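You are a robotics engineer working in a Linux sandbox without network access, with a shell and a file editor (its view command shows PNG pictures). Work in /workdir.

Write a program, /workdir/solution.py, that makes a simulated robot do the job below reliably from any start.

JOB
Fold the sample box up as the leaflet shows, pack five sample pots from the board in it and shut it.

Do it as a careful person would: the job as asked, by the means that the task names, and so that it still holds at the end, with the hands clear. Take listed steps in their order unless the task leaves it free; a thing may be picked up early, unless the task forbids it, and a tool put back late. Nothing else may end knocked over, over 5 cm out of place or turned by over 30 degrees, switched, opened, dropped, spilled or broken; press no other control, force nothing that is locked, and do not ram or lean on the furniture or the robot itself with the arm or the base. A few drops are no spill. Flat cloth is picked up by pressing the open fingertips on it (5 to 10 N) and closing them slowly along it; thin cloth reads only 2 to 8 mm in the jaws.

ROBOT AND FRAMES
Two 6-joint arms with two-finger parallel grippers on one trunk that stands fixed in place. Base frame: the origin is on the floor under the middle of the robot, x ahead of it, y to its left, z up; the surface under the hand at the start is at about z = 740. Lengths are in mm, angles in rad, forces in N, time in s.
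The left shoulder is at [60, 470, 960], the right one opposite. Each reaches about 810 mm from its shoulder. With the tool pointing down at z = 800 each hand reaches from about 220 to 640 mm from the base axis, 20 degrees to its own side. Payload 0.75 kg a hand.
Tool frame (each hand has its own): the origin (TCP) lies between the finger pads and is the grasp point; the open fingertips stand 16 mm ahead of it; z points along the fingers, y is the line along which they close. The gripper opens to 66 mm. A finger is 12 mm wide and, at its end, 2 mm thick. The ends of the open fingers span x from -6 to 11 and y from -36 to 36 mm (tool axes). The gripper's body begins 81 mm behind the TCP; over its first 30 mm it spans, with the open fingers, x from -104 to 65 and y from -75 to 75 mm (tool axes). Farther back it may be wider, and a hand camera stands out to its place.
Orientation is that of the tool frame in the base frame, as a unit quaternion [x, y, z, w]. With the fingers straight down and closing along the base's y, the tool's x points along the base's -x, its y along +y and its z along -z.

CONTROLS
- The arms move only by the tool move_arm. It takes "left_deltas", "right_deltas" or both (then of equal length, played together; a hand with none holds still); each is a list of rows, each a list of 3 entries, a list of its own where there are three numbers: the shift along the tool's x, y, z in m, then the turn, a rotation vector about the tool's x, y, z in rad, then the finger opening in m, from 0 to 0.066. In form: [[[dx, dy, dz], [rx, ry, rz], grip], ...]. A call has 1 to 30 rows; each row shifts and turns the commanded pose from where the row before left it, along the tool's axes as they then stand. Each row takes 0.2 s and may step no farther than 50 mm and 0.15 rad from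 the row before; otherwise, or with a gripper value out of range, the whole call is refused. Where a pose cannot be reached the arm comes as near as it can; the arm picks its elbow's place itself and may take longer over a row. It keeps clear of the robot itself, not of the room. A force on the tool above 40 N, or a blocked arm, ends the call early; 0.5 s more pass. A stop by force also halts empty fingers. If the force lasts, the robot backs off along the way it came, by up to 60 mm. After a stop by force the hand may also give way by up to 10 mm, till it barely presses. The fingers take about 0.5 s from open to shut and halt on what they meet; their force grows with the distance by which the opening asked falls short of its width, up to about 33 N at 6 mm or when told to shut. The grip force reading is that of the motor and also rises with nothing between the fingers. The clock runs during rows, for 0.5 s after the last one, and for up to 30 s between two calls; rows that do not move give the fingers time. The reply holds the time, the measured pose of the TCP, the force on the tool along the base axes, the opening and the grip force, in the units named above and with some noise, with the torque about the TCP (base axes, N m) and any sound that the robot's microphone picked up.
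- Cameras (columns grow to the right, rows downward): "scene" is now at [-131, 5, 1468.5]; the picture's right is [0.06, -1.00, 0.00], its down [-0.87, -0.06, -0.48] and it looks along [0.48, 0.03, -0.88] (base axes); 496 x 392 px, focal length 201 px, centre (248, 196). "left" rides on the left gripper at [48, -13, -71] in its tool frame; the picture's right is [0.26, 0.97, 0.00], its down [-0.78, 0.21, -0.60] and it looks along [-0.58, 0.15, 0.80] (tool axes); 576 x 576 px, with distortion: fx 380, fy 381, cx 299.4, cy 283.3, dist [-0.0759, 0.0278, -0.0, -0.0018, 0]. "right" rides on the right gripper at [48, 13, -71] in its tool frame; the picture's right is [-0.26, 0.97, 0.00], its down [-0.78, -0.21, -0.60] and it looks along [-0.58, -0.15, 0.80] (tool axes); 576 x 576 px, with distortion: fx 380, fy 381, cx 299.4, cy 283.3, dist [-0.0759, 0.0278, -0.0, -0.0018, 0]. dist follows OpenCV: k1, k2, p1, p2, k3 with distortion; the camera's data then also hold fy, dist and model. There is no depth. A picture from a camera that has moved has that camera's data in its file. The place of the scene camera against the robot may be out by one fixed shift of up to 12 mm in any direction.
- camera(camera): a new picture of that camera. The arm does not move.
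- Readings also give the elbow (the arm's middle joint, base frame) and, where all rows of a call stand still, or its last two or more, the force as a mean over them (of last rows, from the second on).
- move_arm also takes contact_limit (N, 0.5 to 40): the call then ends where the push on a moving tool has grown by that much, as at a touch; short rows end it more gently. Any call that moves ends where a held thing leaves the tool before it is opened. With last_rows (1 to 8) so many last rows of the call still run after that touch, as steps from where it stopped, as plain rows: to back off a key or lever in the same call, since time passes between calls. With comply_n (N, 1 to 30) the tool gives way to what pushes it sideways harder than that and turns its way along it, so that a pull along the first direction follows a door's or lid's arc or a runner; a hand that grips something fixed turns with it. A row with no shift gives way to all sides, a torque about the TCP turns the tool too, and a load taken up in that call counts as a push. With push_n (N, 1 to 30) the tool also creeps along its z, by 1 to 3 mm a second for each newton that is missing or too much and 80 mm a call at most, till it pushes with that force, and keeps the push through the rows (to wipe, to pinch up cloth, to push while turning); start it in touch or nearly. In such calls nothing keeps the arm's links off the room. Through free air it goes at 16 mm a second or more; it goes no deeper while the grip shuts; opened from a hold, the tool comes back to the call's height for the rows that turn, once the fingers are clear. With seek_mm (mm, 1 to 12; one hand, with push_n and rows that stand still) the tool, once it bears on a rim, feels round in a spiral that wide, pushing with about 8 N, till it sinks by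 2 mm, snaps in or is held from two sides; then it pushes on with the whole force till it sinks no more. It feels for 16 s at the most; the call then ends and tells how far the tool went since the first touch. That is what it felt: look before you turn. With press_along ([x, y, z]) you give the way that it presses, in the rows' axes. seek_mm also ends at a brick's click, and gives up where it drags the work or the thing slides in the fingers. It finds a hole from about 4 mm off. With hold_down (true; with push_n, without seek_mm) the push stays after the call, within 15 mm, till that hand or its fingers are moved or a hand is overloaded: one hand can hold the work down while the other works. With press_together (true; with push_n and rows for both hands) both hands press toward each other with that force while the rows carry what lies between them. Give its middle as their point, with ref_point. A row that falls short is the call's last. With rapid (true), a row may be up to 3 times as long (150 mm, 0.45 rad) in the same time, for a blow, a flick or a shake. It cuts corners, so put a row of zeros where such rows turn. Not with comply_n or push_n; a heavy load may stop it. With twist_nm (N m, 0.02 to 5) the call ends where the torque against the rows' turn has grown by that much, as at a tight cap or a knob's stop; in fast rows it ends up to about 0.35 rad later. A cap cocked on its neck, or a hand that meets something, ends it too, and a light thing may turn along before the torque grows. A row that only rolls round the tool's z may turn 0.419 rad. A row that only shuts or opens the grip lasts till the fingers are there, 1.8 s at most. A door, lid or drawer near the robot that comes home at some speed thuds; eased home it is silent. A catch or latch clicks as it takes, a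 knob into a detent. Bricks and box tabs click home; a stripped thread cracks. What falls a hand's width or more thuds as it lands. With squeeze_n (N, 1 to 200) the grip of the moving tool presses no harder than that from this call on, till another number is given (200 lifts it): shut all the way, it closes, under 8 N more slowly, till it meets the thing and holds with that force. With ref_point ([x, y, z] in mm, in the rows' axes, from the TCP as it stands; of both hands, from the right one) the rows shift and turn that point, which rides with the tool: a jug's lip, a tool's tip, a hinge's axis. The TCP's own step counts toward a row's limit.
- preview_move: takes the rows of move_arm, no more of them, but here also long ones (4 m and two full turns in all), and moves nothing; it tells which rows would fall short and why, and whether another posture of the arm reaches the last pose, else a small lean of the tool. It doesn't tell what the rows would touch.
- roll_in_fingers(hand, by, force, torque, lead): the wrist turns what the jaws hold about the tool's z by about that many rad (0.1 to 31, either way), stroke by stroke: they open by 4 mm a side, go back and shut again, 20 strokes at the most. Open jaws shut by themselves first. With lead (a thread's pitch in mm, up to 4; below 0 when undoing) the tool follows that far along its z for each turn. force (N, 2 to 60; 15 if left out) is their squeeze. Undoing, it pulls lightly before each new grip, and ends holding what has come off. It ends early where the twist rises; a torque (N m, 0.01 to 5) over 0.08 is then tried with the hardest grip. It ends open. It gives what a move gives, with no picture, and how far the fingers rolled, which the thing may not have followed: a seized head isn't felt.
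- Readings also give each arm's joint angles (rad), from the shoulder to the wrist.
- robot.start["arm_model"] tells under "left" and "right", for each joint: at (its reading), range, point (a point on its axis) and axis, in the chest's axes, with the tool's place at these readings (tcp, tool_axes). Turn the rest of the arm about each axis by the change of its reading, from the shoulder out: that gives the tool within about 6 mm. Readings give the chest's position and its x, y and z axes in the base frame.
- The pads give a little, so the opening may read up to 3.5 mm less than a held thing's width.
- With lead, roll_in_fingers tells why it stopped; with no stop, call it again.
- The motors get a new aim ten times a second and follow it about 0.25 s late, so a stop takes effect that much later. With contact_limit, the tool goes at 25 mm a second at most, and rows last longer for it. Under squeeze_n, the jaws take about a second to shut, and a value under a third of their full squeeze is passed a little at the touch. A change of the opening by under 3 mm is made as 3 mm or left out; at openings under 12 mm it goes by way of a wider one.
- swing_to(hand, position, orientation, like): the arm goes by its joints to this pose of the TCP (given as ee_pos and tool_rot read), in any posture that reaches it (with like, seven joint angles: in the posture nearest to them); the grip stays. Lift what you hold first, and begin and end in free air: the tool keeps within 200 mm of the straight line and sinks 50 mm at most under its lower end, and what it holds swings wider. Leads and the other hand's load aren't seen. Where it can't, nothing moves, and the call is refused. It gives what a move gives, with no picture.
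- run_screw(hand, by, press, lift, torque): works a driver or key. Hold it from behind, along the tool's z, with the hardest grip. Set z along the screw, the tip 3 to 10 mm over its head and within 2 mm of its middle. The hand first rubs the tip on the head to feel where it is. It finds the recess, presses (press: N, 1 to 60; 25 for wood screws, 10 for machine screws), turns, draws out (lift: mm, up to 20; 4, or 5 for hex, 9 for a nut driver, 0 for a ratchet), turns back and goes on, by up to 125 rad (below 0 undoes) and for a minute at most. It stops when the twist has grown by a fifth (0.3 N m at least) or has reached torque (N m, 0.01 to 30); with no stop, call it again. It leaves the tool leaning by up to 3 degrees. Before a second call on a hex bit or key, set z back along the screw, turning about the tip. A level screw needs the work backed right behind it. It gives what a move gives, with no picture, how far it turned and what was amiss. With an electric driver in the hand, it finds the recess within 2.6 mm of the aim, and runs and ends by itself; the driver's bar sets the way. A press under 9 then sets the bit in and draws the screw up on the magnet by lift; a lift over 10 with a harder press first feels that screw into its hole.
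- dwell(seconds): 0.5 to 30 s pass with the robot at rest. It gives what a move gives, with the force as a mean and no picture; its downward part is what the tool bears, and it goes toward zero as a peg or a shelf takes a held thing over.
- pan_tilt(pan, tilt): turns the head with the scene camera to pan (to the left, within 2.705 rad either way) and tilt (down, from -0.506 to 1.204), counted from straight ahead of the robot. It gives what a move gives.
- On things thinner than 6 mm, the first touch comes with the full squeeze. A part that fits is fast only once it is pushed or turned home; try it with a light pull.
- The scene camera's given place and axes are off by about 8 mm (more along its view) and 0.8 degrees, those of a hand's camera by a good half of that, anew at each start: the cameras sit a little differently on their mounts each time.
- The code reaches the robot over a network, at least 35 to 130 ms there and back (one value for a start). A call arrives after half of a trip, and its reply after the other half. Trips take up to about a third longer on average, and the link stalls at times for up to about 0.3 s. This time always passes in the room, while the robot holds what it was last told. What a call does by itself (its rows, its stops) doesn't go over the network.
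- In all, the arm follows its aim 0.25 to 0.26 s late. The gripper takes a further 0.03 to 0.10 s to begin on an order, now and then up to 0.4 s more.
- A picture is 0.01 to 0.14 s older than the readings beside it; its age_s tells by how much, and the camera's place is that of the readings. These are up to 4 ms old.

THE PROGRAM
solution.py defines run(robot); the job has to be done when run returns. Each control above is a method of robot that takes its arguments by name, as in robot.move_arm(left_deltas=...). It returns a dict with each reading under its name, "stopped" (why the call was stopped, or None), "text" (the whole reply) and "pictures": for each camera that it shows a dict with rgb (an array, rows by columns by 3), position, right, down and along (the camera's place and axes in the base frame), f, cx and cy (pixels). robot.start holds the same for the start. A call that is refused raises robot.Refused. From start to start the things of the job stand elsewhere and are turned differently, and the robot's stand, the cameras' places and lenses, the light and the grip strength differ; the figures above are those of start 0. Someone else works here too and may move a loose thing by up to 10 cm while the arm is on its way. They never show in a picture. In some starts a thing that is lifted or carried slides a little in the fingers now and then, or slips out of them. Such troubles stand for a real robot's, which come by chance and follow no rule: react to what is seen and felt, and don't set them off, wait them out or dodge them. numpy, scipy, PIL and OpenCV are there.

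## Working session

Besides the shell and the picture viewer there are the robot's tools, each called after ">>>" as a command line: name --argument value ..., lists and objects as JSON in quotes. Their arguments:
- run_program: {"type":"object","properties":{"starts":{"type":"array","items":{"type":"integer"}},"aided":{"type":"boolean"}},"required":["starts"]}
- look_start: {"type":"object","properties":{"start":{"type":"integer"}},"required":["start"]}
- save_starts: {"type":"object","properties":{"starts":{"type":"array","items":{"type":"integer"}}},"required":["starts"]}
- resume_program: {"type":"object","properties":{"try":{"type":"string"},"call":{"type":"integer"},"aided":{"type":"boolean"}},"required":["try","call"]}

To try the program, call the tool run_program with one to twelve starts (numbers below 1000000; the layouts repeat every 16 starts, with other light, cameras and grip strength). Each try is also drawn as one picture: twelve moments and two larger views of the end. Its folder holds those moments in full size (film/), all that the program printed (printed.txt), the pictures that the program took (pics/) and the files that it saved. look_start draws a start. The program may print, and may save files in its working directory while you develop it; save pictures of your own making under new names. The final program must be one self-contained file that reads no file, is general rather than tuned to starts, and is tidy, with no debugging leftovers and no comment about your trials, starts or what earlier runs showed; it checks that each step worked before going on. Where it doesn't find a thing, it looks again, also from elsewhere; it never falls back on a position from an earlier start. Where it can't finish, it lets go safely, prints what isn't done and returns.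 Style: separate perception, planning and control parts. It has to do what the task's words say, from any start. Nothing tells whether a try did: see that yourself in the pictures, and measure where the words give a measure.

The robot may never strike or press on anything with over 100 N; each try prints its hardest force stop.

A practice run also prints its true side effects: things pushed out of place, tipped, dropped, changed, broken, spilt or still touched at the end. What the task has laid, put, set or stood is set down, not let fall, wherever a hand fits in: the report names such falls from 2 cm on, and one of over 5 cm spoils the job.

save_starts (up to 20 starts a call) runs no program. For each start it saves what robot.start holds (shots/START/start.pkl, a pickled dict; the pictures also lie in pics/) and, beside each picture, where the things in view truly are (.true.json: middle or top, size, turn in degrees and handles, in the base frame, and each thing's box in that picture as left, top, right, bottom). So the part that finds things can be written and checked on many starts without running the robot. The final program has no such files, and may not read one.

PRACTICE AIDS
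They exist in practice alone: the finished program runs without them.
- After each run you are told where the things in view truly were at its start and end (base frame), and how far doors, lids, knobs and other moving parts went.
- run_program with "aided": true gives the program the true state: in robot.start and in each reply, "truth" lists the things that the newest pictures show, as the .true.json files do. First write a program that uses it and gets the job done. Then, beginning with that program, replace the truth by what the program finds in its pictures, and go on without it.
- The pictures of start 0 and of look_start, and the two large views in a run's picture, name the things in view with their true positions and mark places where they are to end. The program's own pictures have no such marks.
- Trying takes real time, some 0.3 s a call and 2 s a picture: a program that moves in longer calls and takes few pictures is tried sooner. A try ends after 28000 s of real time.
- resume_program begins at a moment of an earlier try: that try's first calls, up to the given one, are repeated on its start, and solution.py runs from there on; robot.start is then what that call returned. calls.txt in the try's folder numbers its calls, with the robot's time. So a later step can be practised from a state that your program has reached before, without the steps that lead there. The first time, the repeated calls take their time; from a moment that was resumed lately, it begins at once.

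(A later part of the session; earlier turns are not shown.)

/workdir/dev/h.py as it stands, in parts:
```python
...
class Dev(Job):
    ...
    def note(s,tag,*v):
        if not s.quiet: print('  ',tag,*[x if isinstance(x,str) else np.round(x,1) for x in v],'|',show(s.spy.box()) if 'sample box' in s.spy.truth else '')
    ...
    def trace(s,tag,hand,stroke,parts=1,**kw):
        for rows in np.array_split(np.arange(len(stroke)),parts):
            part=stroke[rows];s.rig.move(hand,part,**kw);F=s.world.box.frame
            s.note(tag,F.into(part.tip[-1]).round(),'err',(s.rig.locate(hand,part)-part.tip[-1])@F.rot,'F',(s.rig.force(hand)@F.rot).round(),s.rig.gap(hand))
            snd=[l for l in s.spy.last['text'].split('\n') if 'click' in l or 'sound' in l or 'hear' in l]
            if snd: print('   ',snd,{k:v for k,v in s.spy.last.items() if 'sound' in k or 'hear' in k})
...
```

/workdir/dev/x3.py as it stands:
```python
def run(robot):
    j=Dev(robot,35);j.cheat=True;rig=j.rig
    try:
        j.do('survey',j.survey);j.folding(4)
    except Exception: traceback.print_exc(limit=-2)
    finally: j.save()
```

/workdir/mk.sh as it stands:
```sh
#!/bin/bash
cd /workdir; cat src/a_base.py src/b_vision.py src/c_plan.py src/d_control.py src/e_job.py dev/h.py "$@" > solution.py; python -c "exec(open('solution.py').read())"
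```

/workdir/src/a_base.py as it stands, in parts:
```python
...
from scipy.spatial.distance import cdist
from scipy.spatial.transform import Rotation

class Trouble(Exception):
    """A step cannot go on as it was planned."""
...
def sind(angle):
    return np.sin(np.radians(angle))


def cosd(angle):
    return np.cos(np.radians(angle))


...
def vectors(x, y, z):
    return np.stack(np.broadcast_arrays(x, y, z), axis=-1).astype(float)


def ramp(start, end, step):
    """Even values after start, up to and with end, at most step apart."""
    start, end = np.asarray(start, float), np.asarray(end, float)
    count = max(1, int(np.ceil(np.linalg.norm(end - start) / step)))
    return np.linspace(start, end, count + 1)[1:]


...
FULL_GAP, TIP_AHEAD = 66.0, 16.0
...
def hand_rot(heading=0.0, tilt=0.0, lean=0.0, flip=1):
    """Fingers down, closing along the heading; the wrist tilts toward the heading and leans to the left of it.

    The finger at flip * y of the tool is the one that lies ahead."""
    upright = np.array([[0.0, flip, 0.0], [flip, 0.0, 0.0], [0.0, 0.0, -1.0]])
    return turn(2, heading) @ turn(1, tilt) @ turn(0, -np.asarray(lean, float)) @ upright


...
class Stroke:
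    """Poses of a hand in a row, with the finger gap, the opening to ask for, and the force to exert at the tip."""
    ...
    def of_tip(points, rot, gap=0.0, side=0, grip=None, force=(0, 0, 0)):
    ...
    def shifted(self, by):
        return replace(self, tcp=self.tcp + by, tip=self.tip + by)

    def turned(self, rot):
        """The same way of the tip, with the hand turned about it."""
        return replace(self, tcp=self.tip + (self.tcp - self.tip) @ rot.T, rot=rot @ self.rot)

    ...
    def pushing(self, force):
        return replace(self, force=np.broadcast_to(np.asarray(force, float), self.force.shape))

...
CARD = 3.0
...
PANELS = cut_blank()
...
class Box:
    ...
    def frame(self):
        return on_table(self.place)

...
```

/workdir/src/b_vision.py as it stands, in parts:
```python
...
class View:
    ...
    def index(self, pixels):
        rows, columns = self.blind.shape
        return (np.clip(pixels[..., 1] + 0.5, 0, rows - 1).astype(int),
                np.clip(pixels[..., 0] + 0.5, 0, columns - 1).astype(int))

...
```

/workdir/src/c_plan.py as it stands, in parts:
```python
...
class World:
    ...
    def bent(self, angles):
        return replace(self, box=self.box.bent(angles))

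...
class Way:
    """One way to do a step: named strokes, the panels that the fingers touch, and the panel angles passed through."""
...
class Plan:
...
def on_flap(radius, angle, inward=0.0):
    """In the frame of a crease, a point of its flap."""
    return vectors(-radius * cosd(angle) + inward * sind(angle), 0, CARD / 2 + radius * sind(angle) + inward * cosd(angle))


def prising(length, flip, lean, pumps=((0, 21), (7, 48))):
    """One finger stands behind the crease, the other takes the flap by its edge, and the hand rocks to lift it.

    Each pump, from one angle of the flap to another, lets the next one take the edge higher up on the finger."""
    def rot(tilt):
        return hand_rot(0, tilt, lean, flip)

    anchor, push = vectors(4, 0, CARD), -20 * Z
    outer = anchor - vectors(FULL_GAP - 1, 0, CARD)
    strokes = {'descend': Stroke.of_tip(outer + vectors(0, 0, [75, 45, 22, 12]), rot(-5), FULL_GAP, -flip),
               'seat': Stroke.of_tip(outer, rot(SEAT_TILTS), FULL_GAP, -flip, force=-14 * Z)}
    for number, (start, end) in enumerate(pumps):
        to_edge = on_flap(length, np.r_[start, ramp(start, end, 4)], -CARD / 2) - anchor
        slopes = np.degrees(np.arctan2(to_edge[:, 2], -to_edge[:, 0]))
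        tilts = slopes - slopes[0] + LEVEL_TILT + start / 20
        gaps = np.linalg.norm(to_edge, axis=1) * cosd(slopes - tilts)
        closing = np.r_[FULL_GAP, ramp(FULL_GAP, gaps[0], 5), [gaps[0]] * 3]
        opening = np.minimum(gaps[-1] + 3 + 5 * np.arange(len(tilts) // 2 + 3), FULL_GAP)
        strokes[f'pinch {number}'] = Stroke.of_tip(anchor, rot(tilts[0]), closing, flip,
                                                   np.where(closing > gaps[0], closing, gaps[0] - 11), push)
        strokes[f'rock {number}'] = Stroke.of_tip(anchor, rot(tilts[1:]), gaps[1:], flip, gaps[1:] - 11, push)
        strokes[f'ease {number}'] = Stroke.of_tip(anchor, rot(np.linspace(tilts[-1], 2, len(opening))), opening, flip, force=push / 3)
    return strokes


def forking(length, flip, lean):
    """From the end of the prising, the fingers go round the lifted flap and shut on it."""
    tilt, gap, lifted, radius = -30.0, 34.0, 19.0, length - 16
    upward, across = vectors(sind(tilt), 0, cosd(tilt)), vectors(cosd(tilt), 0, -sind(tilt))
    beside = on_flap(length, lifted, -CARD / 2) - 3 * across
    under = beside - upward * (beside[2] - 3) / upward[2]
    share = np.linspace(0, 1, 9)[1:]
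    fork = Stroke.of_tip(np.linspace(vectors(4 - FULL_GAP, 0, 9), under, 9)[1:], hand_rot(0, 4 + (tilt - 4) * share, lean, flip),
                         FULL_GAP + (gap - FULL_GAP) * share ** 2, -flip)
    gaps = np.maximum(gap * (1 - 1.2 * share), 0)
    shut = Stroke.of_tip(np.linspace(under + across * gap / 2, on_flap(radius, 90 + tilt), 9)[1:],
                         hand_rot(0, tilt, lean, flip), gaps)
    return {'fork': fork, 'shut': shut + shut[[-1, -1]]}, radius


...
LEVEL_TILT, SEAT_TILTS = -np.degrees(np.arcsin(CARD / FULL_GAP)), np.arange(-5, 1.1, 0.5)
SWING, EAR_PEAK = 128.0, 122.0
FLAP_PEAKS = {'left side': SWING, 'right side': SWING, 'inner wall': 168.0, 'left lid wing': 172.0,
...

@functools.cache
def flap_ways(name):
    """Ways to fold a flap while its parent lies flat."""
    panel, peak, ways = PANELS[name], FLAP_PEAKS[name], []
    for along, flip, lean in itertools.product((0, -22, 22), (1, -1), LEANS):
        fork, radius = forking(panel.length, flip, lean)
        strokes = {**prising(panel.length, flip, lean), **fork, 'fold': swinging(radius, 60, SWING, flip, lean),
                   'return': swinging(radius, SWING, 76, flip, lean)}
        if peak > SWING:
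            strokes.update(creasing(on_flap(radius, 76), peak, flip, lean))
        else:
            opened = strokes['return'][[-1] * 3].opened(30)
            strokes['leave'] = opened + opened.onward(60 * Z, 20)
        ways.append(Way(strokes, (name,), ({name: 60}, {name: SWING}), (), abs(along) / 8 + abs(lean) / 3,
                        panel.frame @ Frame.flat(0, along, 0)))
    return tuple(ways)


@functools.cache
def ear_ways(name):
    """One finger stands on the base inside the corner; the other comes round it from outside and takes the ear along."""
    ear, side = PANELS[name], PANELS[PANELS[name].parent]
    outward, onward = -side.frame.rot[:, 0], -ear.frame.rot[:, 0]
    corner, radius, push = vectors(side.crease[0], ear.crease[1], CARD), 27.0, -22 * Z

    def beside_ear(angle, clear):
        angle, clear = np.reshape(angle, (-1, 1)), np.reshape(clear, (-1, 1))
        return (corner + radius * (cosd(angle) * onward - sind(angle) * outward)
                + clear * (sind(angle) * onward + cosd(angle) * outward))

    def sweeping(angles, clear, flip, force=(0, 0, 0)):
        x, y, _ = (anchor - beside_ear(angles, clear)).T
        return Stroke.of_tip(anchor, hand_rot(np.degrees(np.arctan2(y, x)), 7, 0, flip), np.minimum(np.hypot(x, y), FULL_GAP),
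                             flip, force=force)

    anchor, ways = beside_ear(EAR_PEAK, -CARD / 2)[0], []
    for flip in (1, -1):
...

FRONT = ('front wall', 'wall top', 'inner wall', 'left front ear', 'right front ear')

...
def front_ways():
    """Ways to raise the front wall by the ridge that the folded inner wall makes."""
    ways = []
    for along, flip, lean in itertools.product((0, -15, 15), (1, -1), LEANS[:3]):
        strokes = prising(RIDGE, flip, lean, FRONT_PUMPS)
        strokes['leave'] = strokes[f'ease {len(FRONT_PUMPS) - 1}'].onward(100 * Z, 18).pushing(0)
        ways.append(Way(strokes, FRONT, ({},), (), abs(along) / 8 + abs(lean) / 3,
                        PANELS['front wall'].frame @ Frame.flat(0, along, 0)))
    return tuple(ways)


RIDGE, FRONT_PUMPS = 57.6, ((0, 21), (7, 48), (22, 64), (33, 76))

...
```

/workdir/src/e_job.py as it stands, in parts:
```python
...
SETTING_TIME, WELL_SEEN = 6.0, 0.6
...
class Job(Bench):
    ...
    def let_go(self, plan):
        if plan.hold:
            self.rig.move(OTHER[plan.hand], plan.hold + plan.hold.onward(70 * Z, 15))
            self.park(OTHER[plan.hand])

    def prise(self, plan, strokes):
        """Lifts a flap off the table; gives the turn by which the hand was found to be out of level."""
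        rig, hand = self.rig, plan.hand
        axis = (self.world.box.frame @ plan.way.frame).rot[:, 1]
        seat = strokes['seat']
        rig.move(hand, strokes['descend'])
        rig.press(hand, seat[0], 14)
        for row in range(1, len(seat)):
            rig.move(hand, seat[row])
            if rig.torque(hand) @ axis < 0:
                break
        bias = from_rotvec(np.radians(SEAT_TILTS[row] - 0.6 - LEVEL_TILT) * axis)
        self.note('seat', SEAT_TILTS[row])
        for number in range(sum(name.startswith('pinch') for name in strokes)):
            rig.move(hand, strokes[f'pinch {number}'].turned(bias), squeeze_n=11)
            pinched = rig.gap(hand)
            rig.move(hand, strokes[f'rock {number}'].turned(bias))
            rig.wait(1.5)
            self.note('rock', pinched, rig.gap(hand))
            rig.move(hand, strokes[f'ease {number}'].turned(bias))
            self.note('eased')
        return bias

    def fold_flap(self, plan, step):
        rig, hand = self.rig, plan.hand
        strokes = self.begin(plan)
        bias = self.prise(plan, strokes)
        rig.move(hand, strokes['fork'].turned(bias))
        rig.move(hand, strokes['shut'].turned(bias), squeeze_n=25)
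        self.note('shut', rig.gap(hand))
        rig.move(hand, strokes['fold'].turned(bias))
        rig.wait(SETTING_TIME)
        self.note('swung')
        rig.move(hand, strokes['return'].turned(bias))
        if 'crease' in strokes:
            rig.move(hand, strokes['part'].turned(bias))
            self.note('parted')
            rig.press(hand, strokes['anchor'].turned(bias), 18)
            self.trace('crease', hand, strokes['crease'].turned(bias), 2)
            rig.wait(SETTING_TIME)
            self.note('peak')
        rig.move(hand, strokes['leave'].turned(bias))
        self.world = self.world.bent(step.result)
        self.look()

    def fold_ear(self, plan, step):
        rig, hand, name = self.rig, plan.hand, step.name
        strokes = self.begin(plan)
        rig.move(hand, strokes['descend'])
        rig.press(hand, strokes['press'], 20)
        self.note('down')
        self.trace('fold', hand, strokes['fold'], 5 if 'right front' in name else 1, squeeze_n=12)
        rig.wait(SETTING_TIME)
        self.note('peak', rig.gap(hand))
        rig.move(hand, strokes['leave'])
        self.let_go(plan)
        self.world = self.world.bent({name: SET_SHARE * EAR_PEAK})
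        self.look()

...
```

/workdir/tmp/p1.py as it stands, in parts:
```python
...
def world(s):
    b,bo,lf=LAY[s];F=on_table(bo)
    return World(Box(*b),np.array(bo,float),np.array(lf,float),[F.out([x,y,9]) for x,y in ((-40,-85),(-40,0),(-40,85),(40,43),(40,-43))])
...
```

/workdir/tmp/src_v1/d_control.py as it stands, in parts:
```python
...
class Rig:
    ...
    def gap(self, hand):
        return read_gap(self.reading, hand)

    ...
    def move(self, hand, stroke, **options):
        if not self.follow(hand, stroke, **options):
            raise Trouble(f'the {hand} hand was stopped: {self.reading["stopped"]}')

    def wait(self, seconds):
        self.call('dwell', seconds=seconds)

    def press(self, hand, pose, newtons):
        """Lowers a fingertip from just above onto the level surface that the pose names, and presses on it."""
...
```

```bash
cd /workdir && python - <<'E'
s=open('src/c_plan.py').read()
a=s.index("def prising(");b=s.index("def forking")
s=s[:a]+'''def seating(flip, lean):
    """One finger comes down beyond a flap's edge, and the hand tilts till the other one stands behind the crease."""
    outer = vectors(4 - FULL_GAP + 1, 0, 0)
    return {'descend': Stroke.of_tip(outer + vectors(0, 0, [75, 45, 22, 12]), hand_rot(0, -5, lean, flip), FULL_GAP, -flip),
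            'seat': Stroke.of_tip(outer, hand_rot(0, SEAT_TILTS, lean, flip), FULL_GAP, -flip, force=-14 * Z)}


def pumping(length, starts, flip, lean):
    """The outer finger takes the flap by its edge, and the hand rocks on the inner one to lift it.

    The flap keeps a part of each lift, so that the next one, from the next of these angles, takes it higher."""
    anchor, push, strokes = vectors(4, 0, CARD), -20 * Z, {}
    for number, start in enumerate(starts):
        to_edge = on_flap(length, start + np.linspace(0, PUMP, 12), -CARD / 2) - anchor
        slopes = np.degrees(np.arctan2(to_edge[:, 2], -to_edge[:, 0]))
        tilts = slopes - slopes[0] + LEVEL_TILT + start / 20
        gaps = np.linalg.norm(to_edge, axis=1) * cosd(slopes - tilts)
        closing = np.r_[FULL_GAP, ramp(FULL_GAP, gaps[0], 5), [gaps[0]] * 3]
        rots, opening = hand_rot(0, tilts, lean, flip), np.minimum(gaps[-1] + 3 + 5 * np.arange(9), FULL_GAP)
        strokes[f'pinch {number}'] = Stroke.of_tip(anchor, rots[0], closing, flip,
                                                   np.where(closing > gaps[0], closing, gaps[0] - OVERCLOSE), push)
        strokes[f'rock {number}'] = Stroke.of_tip(anchor, rots[1:], gaps[1:], flip, gaps[1:] - OVERCLOSE, push)
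        strokes[f'ease {number}'] = Stroke.of_tip(anchor, hand_rot(0, np.linspace(tilts[-1], 2, 9), lean, flip), opening,
                                                  flip, force=0.7 * push)
    return strokes


'''+s[b:]
s=s.replace("SWING, EAR_PEAK = 128.0, 122.0","PUMP, OVERCLOSE, SWING, EAR_PEAK = 43.0, 11.0, 128.0, 122.0")
s=s.replace("strokes = {**prising(panel.length, flip, lean), **fork, 'fold'","strokes = {**seating(flip, lean), **pumping(panel.length, (0, 10, 18) if name == 'inner wall' else (0, 17), flip, lean), **fork, 'fold'")
s=s.replace('''        strokes = prising(RIDGE, flip, lean, FRONT_PUMPS)
''','''        strokes = {**seating(flip, lean), **pumping(RIDGE, FRONT_PUMPS, flip, lean)}
''').replace("((0, 21), (7, 48), (22, 64), (33, 76))","(0, 17, 27, 34)")
a=s.index("@functools.cache\ndef ear_ways");b=s.index("FRONT = (")
s=s[:a]+'''@functools.cache
def ear_ways(name):
    """One finger stands inside the ear, and the other comes round it from outside and takes the ear along.

    The first sweep keeps the finger flat on the ear, so that it cannot push the side wall over and jam the ear."""
    ear, side = PANELS[name], PANELS[PANELS[name].parent]
    outward, onward = -side.frame.rot[:, 0], -ear.frame.rot[:, 0]
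    corner, push = vectors(side.crease[0], ear.crease[1], CARD), -18 * Z

    def beside_ear(radius, angle, clear):
        radius, angle, clear = (np.reshape(value, (-1, 1)) for value in (radius, angle, clear))
        return (corner + radius * (cosd(angle) * onward - sind(angle) * outward)
                + clear * (sind(angle) * onward + cosd(angle) * outward))

    def sweeping(anchor, outer, tilt, flip):
        x, y, _ = (anchor - outer).T
        return Stroke.of_tip(anchor, hand_rot(np.degrees(np.arctan2(y, x)), tilt, 0, flip),
                             np.minimum(np.hypot(x, y), FULL_GAP), flip)

    first, second, ways = beside_ear(47, 56, -CARD / 2)[0], beside_ear(28, EAR_PEAK, -CARD / 2)[0], []
    early, late = np.r_[0, 0, 0, 0, 0, ramp(0, 56, 6)], np.r_[26, 26, 26, ramp(26, EAR_PEAK, 8)]
    for flip in (1, -1):
        bend = sweeping(first, beside_ear(47 * cosd(56 - early), early, np.r_[27, 20, 13, 8, [3] * 11]), 3, flip)
        fold = sweeping(second, beside_ear(28, late, np.r_[30, 22, 15, np.interp(late[3:], [26, 100], [10, 0])]), 6, flip)
        across = Stroke.of_tip(np.linspace(first, second, 5) + 10 * Z, Slerp([0, 4], Rotation.from_matrix(
            [bend.rot[0], fold.rot[0]]))(range(5)).as_matrix(), FULL_GAP, flip)
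        back = sweeping(second, beside_ear(28, np.linspace(EAR_PEAK, 60, 6), np.linspace(8, 16, 6)), 6, flip)
        strokes = {'descend': bend[[0] * 3].shifted(vectors(0, 0, [75, 45, 15])), 'anchor 0': bend[0],
                   'sweep 0': bend.pushing(push), 'return 0': bend[-3::-3].pushing(0.7 * push) + across, 'anchor 1': fold[0],
                   'sweep 1': (fold + replace(fold[[-1] * 3], grip=np.zeros(3))).pushing(push),
                   'return 1': back.pushing(0.7 * push) + back.onward(70 * Z, 18)}
        ways.append(Way(strokes, (name, ear.parent), tuple({name: angle} for angle in (0, 60, EAR_PEAK))))
    return tuple(ways)


'''+s[b:]
open('src/c_plan.py','w').write(s)
s=open('src/a_base.py').read()
s=s.replace("import Rotation","import Rotation, Slerp")
open('src/a_base.py','w').write(s)
s=open('src/e_job.py').read()
a=s.index("        for number in range(sum(name.startswith('pinch')");b=s.index("    def fold_flap")
s=s[:a]+'''        lifts, needed = 0, sum(name.startswith('pinch') for name in strokes)
        for _ in range(needed + 3):
            rock = strokes[f'rock {lifts}'].turned(bias)
            rig.move(hand, strokes[f'pinch {lifts}'].turned(bias), squeeze_n=11)
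            pinched = rig.gap(hand)
            rig.move(hand, rock)
            rig.wait(1.5)
            held = rig.gap(hand) > rock.grip[-1] + 2.5
            self.note('rock', pinched, rig.gap(hand), rock.grip[-1])
            rig.move(hand, strokes[f'ease {lifts}'].turned(bias))
            self.note('eased')
            lifts += held
            if lifts == needed:
                return bias
        raise Trouble('the edge keeps slipping off the finger')

'''+s[b:]
a=s.index("        rig.press(hand, strokes['press'], 20)");b=s.index("        self.let_go(plan)\n        self.world = self.world.bent({name: SET")
s=s[:a]+'''        for sweep, seconds in enumerate((2, SETTING_TIME)):
            rig.press(hand, strokes[f'anchor {sweep}'], 18)
            self.trace('sweep', hand, strokes[f'sweep {sweep}'], 2, squeeze_n=20)
            rig.wait(seconds)
            rig.move(hand, strokes[f'return {sweep}'])
            self.note('back')
'''+s[b:]
open('src/e_job.py','w').write(s)
E
sed -i 's/Dev(robot,35)/Dev(robot,36)/' dev/x3.py; ./mk.sh dev/x3.py
```

```text
(no output)
```

>>> resume_program --try "036_start7" --call 118 --aided true

```text
start 7: the program ran to its end; ended at 315 s after 10 calls; force stops 1, the hardest at 40 N; side effects: sample box front is still touched; sample box left front ear is still touched; picture: runs/037_start7/film.png
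truly, at the start (base frame, mm): sample box middle [404.0, 277.0, 741.0], turned -96.0 degrees; sample pot middle [378.0, 3.0, 761.0], turned -148.0 degrees; sample box inside top [405.0, 277.0, 743.0], turned -96.0 degrees; sample pot middle [453.0, -127.0, 761.0], turned -97.0 degrees; sample pot middle [453.0, -37.0, 761.0], turned -114.0 degrees; sample pot middle [528.0, -77.0, 761.0], turned -80.0 degrees; sample pot middle [378.0, -87.0, 761.0], turned -131.0 degrees; sample box front wall middle [305.0, 288.0, 741.0], turned to -0.0 degrees (shut 90.0, open 0.0); sample box wall top middle [278.0, 291.0, 741.0], turned to -0.0 degrees (shut 90.0, open 0.0); sample box right side middle [389.0, 151.0, 741.0], turned to 0.0 degrees (shut 90.0, open 0.0); sample box inner wall middle [251.0, 294.0, 741.0], turned to -0.0 degrees (shut 90.0, open 0.0); sample box right front ear middle [290.0, 163.0, 741.0], turned to -0.0 degrees (shut 90.0, open 0.0); sample box back wall middle [502.0, 266.0, 741.0], turned to -0.0 degrees (shut 90.0, open 0.0); sample box left side middle [418.0, 402.0, 741.0], turned to 0.0 degrees (shut 90.0, open 0.0); sample box left front ear middle [318.0, 413.0, 741.0], turned to -0.0 degrees (shut 90.0, open 0.0); sample box right back ear middle [487.0, 140.0, 741.0], turned to 0.0 degrees (shut 90.0, open 0.0)
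truly, at the end (base frame, mm): sample box middle [421.0, 268.0, 742.0], turned -104.0 degrees; sample pot middle [378.0, 3.0, 761.0], turned -148.0 degrees; sample box inside top [422.0, 268.0, 743.0], turned -104.0 degrees; sample pot middle [453.0, -127.0, 761.0], turned -97.0 degrees; sample pot middle [453.0, -37.0, 761.0], turned -114.0 degrees; sample pot middle [528.0, -77.0, 761.0], turned -80.0 degrees; sample pot middle [378.0, -87.0, 761.0], turned -131.0 degrees; sample box left front ear middle [352.0, 370.0, 768.0], turned to 48.2 degrees (shut 90.0, open 0.0); sample box front wall middle [325.0, 291.0, 742.0], turned to 0.0 degrees (shut 90.0, open 0.0); sample box wall top middle [298.0, 298.0, 742.0], turned to 1.0 degrees (shut 90.0, open 0.0); sample box inner wall middle [271.0, 304.0, 742.0], turned to -0.0 degrees (shut 90.0, open 0.0); sample box left side middle [445.0, 370.0, 766.0], turned to 83.6 degrees (shut 90.0, open 0.0); sample box right front ear middle [322.0, 207.0, 772.0], turned to 67.2 degrees (shut 90.0, open 0.0); sample box right side middle [395.0, 163.0, 765.0], turned to 74.2 degrees (shut 90.0, open 0.0); sample box left back ear middle [541.0, 347.0, 766.0], turned to 0.0 degrees (shut 90.0, open 0.0); sample box back wall middle [517.0, 245.0, 741.0], turned to -0.0 degrees (shut 90.0, open 0.0)
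truly, parts that move: sample box front wall turns from 90 (shut) to 0 (open) degrees: -0 at the start, -0.1 to 0.1 on the way, 0 at the end; sample box wall top turns from 90 (shut) to 0 (open) degrees: -0 at the start, -0 to 1.1 on the way, 1 at the end; sample box right side turns from 90 (shut) to 0 (open) degrees: 0 at the start, 0 to 93.5 on the way, 74.2 at the end; sample box inner wall turns from 90 (shut) to 0 (open) degrees: -0 at the start, -0 to -0 on the way, -0 at the end; sample box right front ear turns from 90 (shut) to 0 (open) degrees: -0 at the start, -0 to 115.5 on the way, 67.2 at the end; sample box back wall turns from 90 (shut) to 0 (open) degrees: -0 at the start, -0.1 to -0 on the way, -0 at the end; sample box left side turns from 90 (shut) to 0 (open) degrees: 0 at the start, 0 to 86.7 on the way, 83.6 at the end; sample box left front ear turns from 90 (shut) to 0 (open) degrees: -0 at the start, -0 to 55 on the way, 48.2 at the end
resume right back ear 294.3 294.4
  plan left front ear left 20 0.0
   fit 122 l 0 0.65 [-1.5  3.1 -0.1] 
   sweep [-62. -96.   3.] err [-2.1 -1.8  0.3] F [-3. -3. 22.] 33.3 | 420,267,-104 RS:74 RFE:67 RBE:73 LS:87 LFE:16
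   sweep [-62. -96.   3.] err [-1.6 -2.6  0.2] F [-4. -8. 25.] 3.8 | 419,270,-103 LS:85 LFE:55
   STOP 128 move_arm stopped in row 2 (left hand): the force on the tool passed its limit at 40 N (the readings are from after the stop); the commanded pose is now the measured one
Traceback (most recent call last):
  File "solution.py", line 1745, in fold_ear
    rig.move(hand, strokes[f'return {sweep}'])
    ~~~~~~~~^^^^^^^^^^^^^^^^^^^^^^^^^^^^^^^^^^
  File "solution.py", line 1556, in move
    raise Trouble(f'the {hand} hand was stopped: {self.reading["stopped"]}')
<run_path>.Trouble: the left hand was stopped: stopped in row 2 (left hand): the force on the tool passed its limit at 40 N (the readings are from after the stop); the commanded pose is now the measured one
```

```bash
cd /workdir && ls && wc -l src/*.py dev/*.py && cat mk.sh && cat src/a_base.py
```

```text
cam.py
dev
edgeres.py
errfit.py
errfit2.py
fing.py
fing2.py
flatfit.py
geo_truth.py
ident.py
ident2.py
ident3.py
ident4.py
kin0.py
lay.py
mk.sh
mm.py
mont.py
mosaic.py
pics
rect.py
runs
servo.py
shape.py
shots
solution.py
src
start0
tmp
   423 src/a_base.py
   474 src/b_vision.py
   537 src/c_plan.py
   141 src/d_control.py
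   224 src/e_job.py
    56 dev/ab.py
    30 dev/collect.py
    28 dev/e1.py
     9 dev/e10.py
    24 dev/e2.py
    20 dev/e3.py
    26 dev/e4.py
    22 dev/e5.py
    15 dev/e6.py
    19 dev/e7.py
    17 dev/e8.py
    19 dev/e9.py
    90 dev/h.py
   131 dev/lib0.py
   110 dev/lib1.py
    18 dev/x1.py
    36 dev/x2.py
     6 dev/x3.py
  2475 total
#!/bin/bash
cd /workdir; cat src/a_base.py src/b_vision.py src/c_plan.py src/d_control.py src/e_job.py dev/h.py "$@" > solution.py; python -c "exec(open('solution.py').read())"
"""Fold a roll-end sample box, pack five pots in it and shut it.

Parts: geometry, models (arms, hands, box), perception, planning, control, and the job itself.
Lengths are in mm. Joint angles are in rad, all other angles in degrees. The box frame has its origin on the table
under the middle of the base panel, Y toward the lid and X to the right as seen from the front wall.
"""
import functools
import itertools
from dataclasses import dataclass, field, replace

import cv2
import numpy as np
from scipy.ndimage import map_coordinates
from scipy.sparse import coo_matrix
from scipy.sparse.csgraph import dijkstra
from scipy.spatial.distance import cdist
from scipy.spatial.transform import Rotation, Slerp


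class Trouble(Exception):
    """A step cannot go on as it was planned."""


# ======================================================================================================================
# Geometry
# ======================================================================================================================

X, Y, Z = np.eye(3)


def sind(angle):
    return np.sin(np.radians(angle))


def cosd(angle):
    return np.cos(np.radians(angle))


def unit(v):
    v = np.asarray(v, float)
    return v / np.maximum(np.linalg.norm(v, axis=-1, keepdims=True), 1e-12)


def spin(axis, angle):
    """Rotation matrices about coordinate axis 0, 1 or 2 for any array of angles in rad."""
    angle = np.asarray(angle, float)
    i, j = (axis + 1) % 3, (axis + 2) % 3
    rot = np.zeros(angle.shape + (3, 3))
    rot[..., axis, axis] = 1
    rot[..., i, i] = rot[..., j, j] = np.cos(angle)
    rot[..., j, i] = np.sin(angle)
    rot[..., i, j] = -rot[..., j, i]
    return rot


def turn(axis, degrees):
    return spin(axis, np.radians(degrees))


def from_rotvec(v):
    return cv2.Rodrigues(np.asarray(v, float))[0]


def to_rotvec(rot):
    return Rotation.from_matrix(rot).as_rotvec()


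def rotate(rot, v):
    return (rot @ np.asarray(v, float)[..., None])[..., 0]


def wrap(degrees):
    return (degrees + 180.0) % 360.0 - 180.0


def vectors(x, y, z):
    return np.stack(np.broadcast_arrays(x, y, z), axis=-1).astype(float)


def ramp(start, end, step):
    """Even values after start, up to and with end, at most step apart."""
    start, end = np.asarray(start, float), np.asarray(end, float)
    count = max(1, int(np.ceil(np.linalg.norm(end - start) / step)))
    return np.linspace(start, end, count + 1)[1:]


def polyline(points, step):
    points = np.asarray(points, float)
    return np.concatenate([points[:1]] + [ramp(a, b, step) for a, b in zip(points, points[1:])])


@dataclass
class Frame:
    origin: np.ndarray
    rot: np.ndarray

    @staticmethod
    def flat(x, y, yaw, z=0.0):
        return Frame(np.array([x, y, z], float), turn(2, yaw))

    @staticmethod
    def of_step(step):
        """The frame that is shifted by the first three numbers and turned by the last three."""
        return Frame(np.array(step[:3], float), from_rotvec(np.radians(step[3:])))

    def __matmul__(self, inner):
        return Frame(self.out(inner.origin), self.rot @ inner.rot)

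    def inverse(self):
        return Frame(self.into(np.zeros(3)), self.rot.T)

    def out(self, points):
        return np.asarray(points, float) @ self.rot.T + self.origin

    def into(self, points):
        return (np.asarray(points, float) - self.origin) @ self.rot


@dataclass
class Solid:
    """A block whose upright edges may be rounded off, up to a cylinder."""
    frame: Frame
    half: tuple
    rounding: float = 0.0

    def distance(self, points):
        beyond = np.abs(self.frame.into(points)) - self.half
        flat = beyond[..., :2] + self.rounding
        side = np.hypot(*np.moveaxis(np.maximum(flat, 0), -1, 0)) + np.minimum(flat.max(-1), 0) - self.rounding
        top = beyond[..., 2]
        return np.hypot(np.maximum(side, 0), np.maximum(top, 0)) + np.minimum(np.maximum(side, top), 0)

    def hides(self, eye, points, margin=0.0):
        start = self.frame.into(eye)
        ray = self.frame.into(points) - start + 1e-9
        half = np.add(self.half, margin)
        one, other = (-half - start) / ray, (half - start) / ray
        return np.maximum(np.minimum(one, other).max(-1), 0) < np.minimum(np.maximum(one, other).min(-1), 1)


# ======================================================================================================================
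# Models: arms and hands
# ======================================================================================================================

HANDS = ('left', 'right')
OTHER = {'left': 'right', 'right': 'left'}
TABLE_Z = 740.0
SHOULDER = {'left': np.array([60.0, 470.0, 960.0]), 'right': np.array([60.0, -470.0, 960.0])}
UPPER_ARM, FOREARM, WRIST_TO_TCP = np.array([59.5, 0.0, 300.0]), 300.0, 199.8
JOINT_RANGE = np.array([[-3.054, 3.054], [-1.815, 1.2217], [0.3, 3.107], [-3.054, 3.054], [0.25, 2.199], [-3.054, 3.054]])
JOINT_STIFFNESS = np.array([75.0, 262.0, 330.0, 70.0, 145.0, 18.0])
FULL_GAP, TIP_AHEAD = 66.0, 16.0
TABLE = Solid(Frame.flat(510, 200, 0, TABLE_Z), (290, 500, 100))
PLINTH = Solid(Frame.flat(-67, 0, 0, 805), (250, 700, 33))


class Arm:
    """Where the links of one arm are, for an array of joint angles."""

    def __init__(self, hand, q):
        q = np.asarray(q, float)
        waist = spin(2, q[..., 0])
        upper = waist @ spin(1, q[..., 1])
        fore = upper @ spin(1, q[..., 2])
        rolled = fore @ spin(2, q[..., 3])
        self.rot = rolled @ spin(1, q[..., 4]) @ spin(2, q[..., 5])
        self.shoulder = np.broadcast_to(SHOULDER[hand], q.shape[:-1] + (3,))
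        self.elbow = self.shoulder + upper @ UPPER_ARM
        self.wrist = self.elbow + fore[..., 2] * FOREARM
        self.tcp = self.wrist + self.rot[..., 2] * WRIST_TO_TCP
        self.axes = np.stack([waist[..., 2], waist[..., 1], waist[..., 1], fore[..., 2], rolled[..., 1],
                              self.rot[..., 2]], axis=-2)
        self.pivots = np.stack([self.shoulder] * 2 + [self.elbow] + [self.wrist] * 3, axis=-2)

    def torques(self, point, force):
        """Joint torques in N m that go with a force at a point of the hand."""
        levers = np.cross(self.axes, point[..., None, :] - self.pivots)
        return (levers * np.asarray(force, float)[..., None, :]).sum(-1) / 1000

    def weight_torques(self):
        fore = self.wrist - self.elbow
        masses = [(0.8, self.shoulder + 0.75 * (self.elbow - self.shoulder), 1), (0.35, self.elbow + 0.35 * fore, 2),
                  (0.42, self.elbow + 0.83 * fore, 3), (0.12, self.wrist + 46 * self.rot[..., 2], 4),
                  (0.75, self.wrist + self.rot @ np.array([-10.0, 0.0, 110.0]), 5)]
        return sum(self.torques(place, -9.81 * mass * Z) * (np.arange(6) <= last) for mass, place, last in masses)

    def balls(self, gap):
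        """Centres of the balls that cover fingers, hand and forearm, in the order of BALL_RADII."""
        hand = hand_balls(gap) @ np.swapaxes(self.rot, -1, -2) + self.tcp[..., None, :]
        fore = self.wrist[..., None, :] + FOREARM_BALLS[:, None] * (self.elbow - self.wrist)[..., None, :]
        return np.concatenate([hand, fore], axis=-2)


def solve_arm(hand, tcp, rot):
    """Joint angles for tool poses, elbow up and wrist bent down. Beyond its length the arm is stretched out."""
    x, y, z = np.moveaxis(tcp - rot[..., 2] * WRIST_TO_TCP - SHOULDER[hand], -1, 0)
    upper, offset = np.linalg.norm(UPPER_ARM), np.arctan2(UPPER_ARM[0], UPPER_ARM[2])
    cosine = np.clip((x * x + y * y + z * z - upper ** 2 - FOREARM ** 2) / (2 * upper * FOREARM), -1, 1)
    bend = np.arccos(cosine)
    waist = np.arctan2(y, x)
    shoulder = np.arctan2(np.hypot(x, y), z) - np.arctan2(FOREARM * np.sin(bend), upper + FOREARM * cosine) - offset
    wrist = np.swapaxes(spin(2, waist) @ spin(1, shoulder + bend + offset), -1, -2) @ rot
    return np.stack([waist, shoulder, bend + offset, np.arctan2(wrist[..., 1, 2], wrist[..., 0, 2]),
                     np.arccos(np.clip(wrist[..., 2, 2], -1, 1)), np.arctan2(wrist[..., 2, 1], -wrist[..., 2, 0])], -1)


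def cover_hand():
    """Balls (x, y, z, radius) in the tool frame, for shut fingers, and the finger that each one rides on."""
    finger = [(x, y, z, r) for xs, y, z, r in [((1, 7), 1.7, 13, 2.6), ((-1, 9), 4, 4, 4), ((-3, 10), 6, -6, 6),
                                               ((-5, 12), 9, -18, 8), ((-10, 3, 16), 13, -33, 10),
                                               ((-16, 2, 19), 16, -48, 12), ((-10, 10), 17, -64, 12)] for x in xs]
    body = [(x, y, -85, 13) for x in (-9, 9) for y in (-64, -43, -21, 0, 21, 43, 64)]
    body += [(x, y, z, 20) for x in (-19, -2) for y in (-13, 13) for z in (-110, -135)]
    body += [(x, y, z, 17) for x, z in ((-97, -113), (-76, -121), (-50, -118)) for y in (-9, 9)]
    body += [(x, y, -84, 14) for x in (32, 52) for y in (-13, 13)]
    body += [(-3, 0, z, 40) for z in (-165, -195)]
    balls = [(x, side * y, z, r) for side in (-1, 1) for x, y, z, r in finger] + body
    return np.array(balls, float), np.repeat([-1.0, 1.0, 0.0], [len(finger), len(finger), len(body)])


HAND_BALLS, BALL_SIDES = cover_hand()
FOREARM_BALLS = np.linspace(0.15, 0.9, 6)
BALL_RADII = np.r_[HAND_BALLS[:, 3], np.full(len(FOREARM_BALLS), 36.0)]
ON_FINGER = np.r_[BALL_SIDES != 0, np.zeros(len(FOREARM_BALLS), bool)]


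def hand_balls(gap):
    return HAND_BALLS[:, :3] + np.multiply.outer(np.asarray(gap, float) / 2, BALL_SIDES)[..., None] * Y


def hand_rot(heading=0.0, tilt=0.0, lean=0.0, flip=1):
    """Fingers down, closing along the heading; the wrist tilts toward the heading and leans to the left of it.

    The finger at flip * y of the tool is the one that lies ahead."""
    upright = np.array([[0.0, flip, 0.0], [flip, 0.0, 0.0], [0.0, 0.0, -1.0]])
    return turn(2, heading) @ turn(1, tilt) @ turn(0, -np.asarray(lean, float)) @ upright


def fingertip(rot, side=0, gap=0.0):
    """In the tool frame, the lowest point of one finger's end (side +-1) or the point between the two (side 0)."""
    return vectors(4 - 5 * np.clip(10 * rot[..., 2, 0], -1, 1), np.multiply(side, gap) / 2, TIP_AHEAD)


@dataclass
class Stroke:
    """Poses of a hand in a row, with the finger gap, the opening to ask for, and the force to exert at the tip."""
    tcp: np.ndarray
    rot: np.ndarray
    tip: np.ndarray
    gap: np.ndarray
    grip: np.ndarray
    force: np.ndarray

    @staticmethod
    def of_tip(points, rot, gap=0.0, side=0, grip=None, force=(0, 0, 0)):
        points, rot = np.atleast_2d(np.asarray(points, float)), np.asarray(rot, float).reshape(-1, 3, 3)
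        count = max(len(points), len(rot), np.size(gap), np.size(grip), len(np.atleast_2d(force)))
        rot, gap = np.broadcast_to(rot, (count, 3, 3)), np.broadcast_to(np.asarray(gap, float), count)
        points = np.broadcast_to(points, (count, 3))
        grip = np.clip(np.broadcast_to(gap if grip is None else grip, count), 0, FULL_GAP)
        return Stroke(points - rotate(rot, fingertip(rot, side, gap)), rot, points, gap, grip,
                      np.broadcast_to(np.asarray(force, float), (count, 3)))

    def __len__(self):
        return len(self.tcp)

    def __add__(self, other):
        return Stroke(*(np.concatenate(pair) for pair in zip(vars(self).values(), vars(other).values())))

    def __getitem__(self, rows):
        rows = [rows] if np.isscalar(rows) else rows
        return Stroke(*(part[rows] for part in vars(self).values()))

    def placed(self, frame):
        return Stroke(frame.out(self.tcp), frame.rot @ self.rot, frame.out(self.tip), self.gap, self.grip,
                      self.force @ frame.rot.T)

    def shifted(self, by):
        return replace(self, tcp=self.tcp + by, tip=self.tip + by)

    def turned(self, rot):
        """The same way of the tip, with the hand turned about it."""
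        return replace(self, tcp=self.tip + (self.tcp - self.tip) @ rot.T, rot=rot @ self.rot)

    def onward(self, by, step):
        """A straight move on from the last pose."""
        shifts = ramp(np.zeros(3), by, step)
        return self[[-1] * len(shifts)].shifted(shifts)

    def pushing(self, force):
        return replace(self, force=np.broadcast_to(np.asarray(force, float), self.force.shape))

    def opened(self, gap):
        return replace(self, gap=np.full(len(self), float(gap)), grip=np.full(len(self), float(gap)))


# ======================================================================================================================
# Models: the box and the things around it
# ======================================================================================================================

CARD = 3.0
SET_SHARE = 0.58
POT_RADIUS, POT_HEIGHT, POT_LID, POT_COUNT = 21.0, 25.0, 9.0, 5
BOARD_HALF = (80.0, 120.0, 4.5)
LEAFLET_SHEET = np.array([(-210, -96.5, 0), (210, -96.5, 0), (210, 40, 265), (-210, 40, 265)])
TAB_SPAN, TAB_LENGTH, SLOT_SPAN, SLOT_ROW = (39, 72), 2.8, (38, 74), (-69.5, -65.5)


@dataclass
class Panel:
    """A panel of the flat blank: its outline, the middle of its crease, and the heading from it to its parent."""
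    parent: str
    crease: tuple
    heading: float
    outline: list

    def __post_init__(self):
        self.outline = np.array(self.outline, float)
        self.frame = Frame.flat(*self.crease, self.heading)
        self.length = -self.frame.into(vectors(*self.outline.T, 0))[:, 0].min()

    def mirrored(self):
        return Panel(self.parent.replace('right', 'left'), (-self.crease[0], self.crease[1]), 180 - self.heading,
                     self.outline[::-1] * (-1, 1))

    def folded(self, angle):
        """The move that takes the flat panel to this angle against its parent."""
        hinge = self.frame.origin + Z * CARD / 2
        rot = self.frame.rot @ turn(1, angle) @ self.frame.rot.T
        return Frame(hinge - rot @ hinge, rot)


def cut_blank():
    def both(half):
        return half + [(-x, y) for x, y in half[::-1]]

    panels = {
        'base': Panel('', (0, 0), 0, both([(101.5, -74), (101.5, 74)])),
        'right side': Panel('base', (101.5, 0), 180, [(101.5, -70.7), (150.8, -70.7), (150.8, 70.8), (101.5, 70.8)]),
        'right front ear': Panel('right side', (126, -70.7), 90,
                                 [(104.2, -70.7), (104.2, -129.8), (139, -129.8), (148.7, -110), (148.7, -70.7)]),
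        'right back ear': Panel('right side', (126, 70.8), -90,
                                [(103.5, 70.8), (148.5, 70.8), (148.5, 108.5), (138.5, 128.6), (103.5, 128.6)]),
        'front wall': Panel('base', (0, -74), 90, both([(102.4, -123.4), (102.4, -74)])),
        'wall top': Panel('front wall', (0, -123.4), 90, both([(98.3, -130.1), (98.5, -123.4)])),
        'inner wall': Panel('wall top', (0, -130.1), 90, both([(96.7, -175.6), (98.3, -130.1)])),
        'back wall': Panel('base', (0, 74), -90, both([(101.3, 74), (101.3, 123.2)])),
        'lid': Panel('back wall', (0, 123.2), -90, both([(96.8, 123.2), (96.8, 261.2)])),
        'right lid wing': Panel('lid', (96.8, 207), 180, [(96.8, 129), (106.5, 133), (115.8, 140.7), (125.7, 153.5),
                                                          (136.4, 174.6), (136.4, 239), (96.8, 253.8)]),
        'lid flap': Panel('lid', (0, 261.5), -90, both([(90.8, 261.5), (79.3, 300)])),
    }
    panels.update({name.replace('right', 'left'): p.mirrored() for name, p in panels.items() if 'right' in name})
    return panels


PANELS = cut_blank()


@dataclass
class Box:
    x: float
    y: float
    yaw: float
    angles: dict = field(default_factory=lambda: dict.fromkeys(list(PANELS)[1:], 0.0))

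    @property
    def frame(self):
        return on_table(self.place)

    @property
    def place(self):
        return np.array([self.x, self.y, self.yaw])

    def at(self, place):
        return Box(*map(float, place), dict(self.angles))

    def bent(self, angles):
        return Box(self.x, self.y, self.yaw, {**self.angles, **angles})

    def panel_frames(self):
        """For each panel, the frame that takes its points in the flat blank to where they now are."""
        frames = {'base': self.frame}
        for name, angle in self.angles.items():
            frames[name] = frames[PANELS[name].parent] @ PANELS[name].folded(angle)
        return frames

    def solids(self):
        result = {}
        for name, frame in self.panel_frames().items():
            low, high = PANELS[name].outline.min(0), PANELS[name].outline.max(0)
            result[name] = Solid(frame @ Frame.flat(*(low + high) / 2, 0, CARD / 2), (*(high - low) / 2, CARD / 2))
        return result

    def raised_solids(self):
        return {name: solid for name, solid in self.solids().items() if solid.frame.origin[2] > TABLE_Z + 1.5 * CARD}

    def rim(self, step):
        """Points along the outlines of all panels."""
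        return np.concatenate([frame.out(polyline(vectors(*np.r_[PANELS[name].outline, PANELS[name].outline[:1]].T,
                                                          CARD / 2), step)[1:])
                               for name, frame in self.panel_frames().items()])


def on_table(place):
    return Frame.flat(*place, TABLE_Z)


def board_solid(place):
    return Solid(on_table(place) @ Frame.flat(0, 0, 0, BOARD_HALF[2]), BOARD_HALF)


def leaflet_solids(place):
    """The leaning sheet and the plate that it stands on."""
    (half, foot, _), (_, top, height) = LEAFLET_SHEET[1:3]
    sheet = Frame(np.array([0, (foot + top) / 2, height / 2]), turn(0, np.degrees(np.arctan2(height, top - foot))))
    return [Solid(on_table(place) @ sheet, (half, np.hypot(height, top - foot) / 2, 2)),
            Solid(on_table(place) @ Frame.flat(0, 0, 0, 10), (half, -foot, 10))]


def pot_solid(foot):
    return Solid(Frame.flat(foot[0], foot[1], 0, foot[2] + POT_HEIGHT / 2), (POT_RADIUS, POT_RADIUS, POT_HEIGHT / 2),
                 POT_RADIUS)
```

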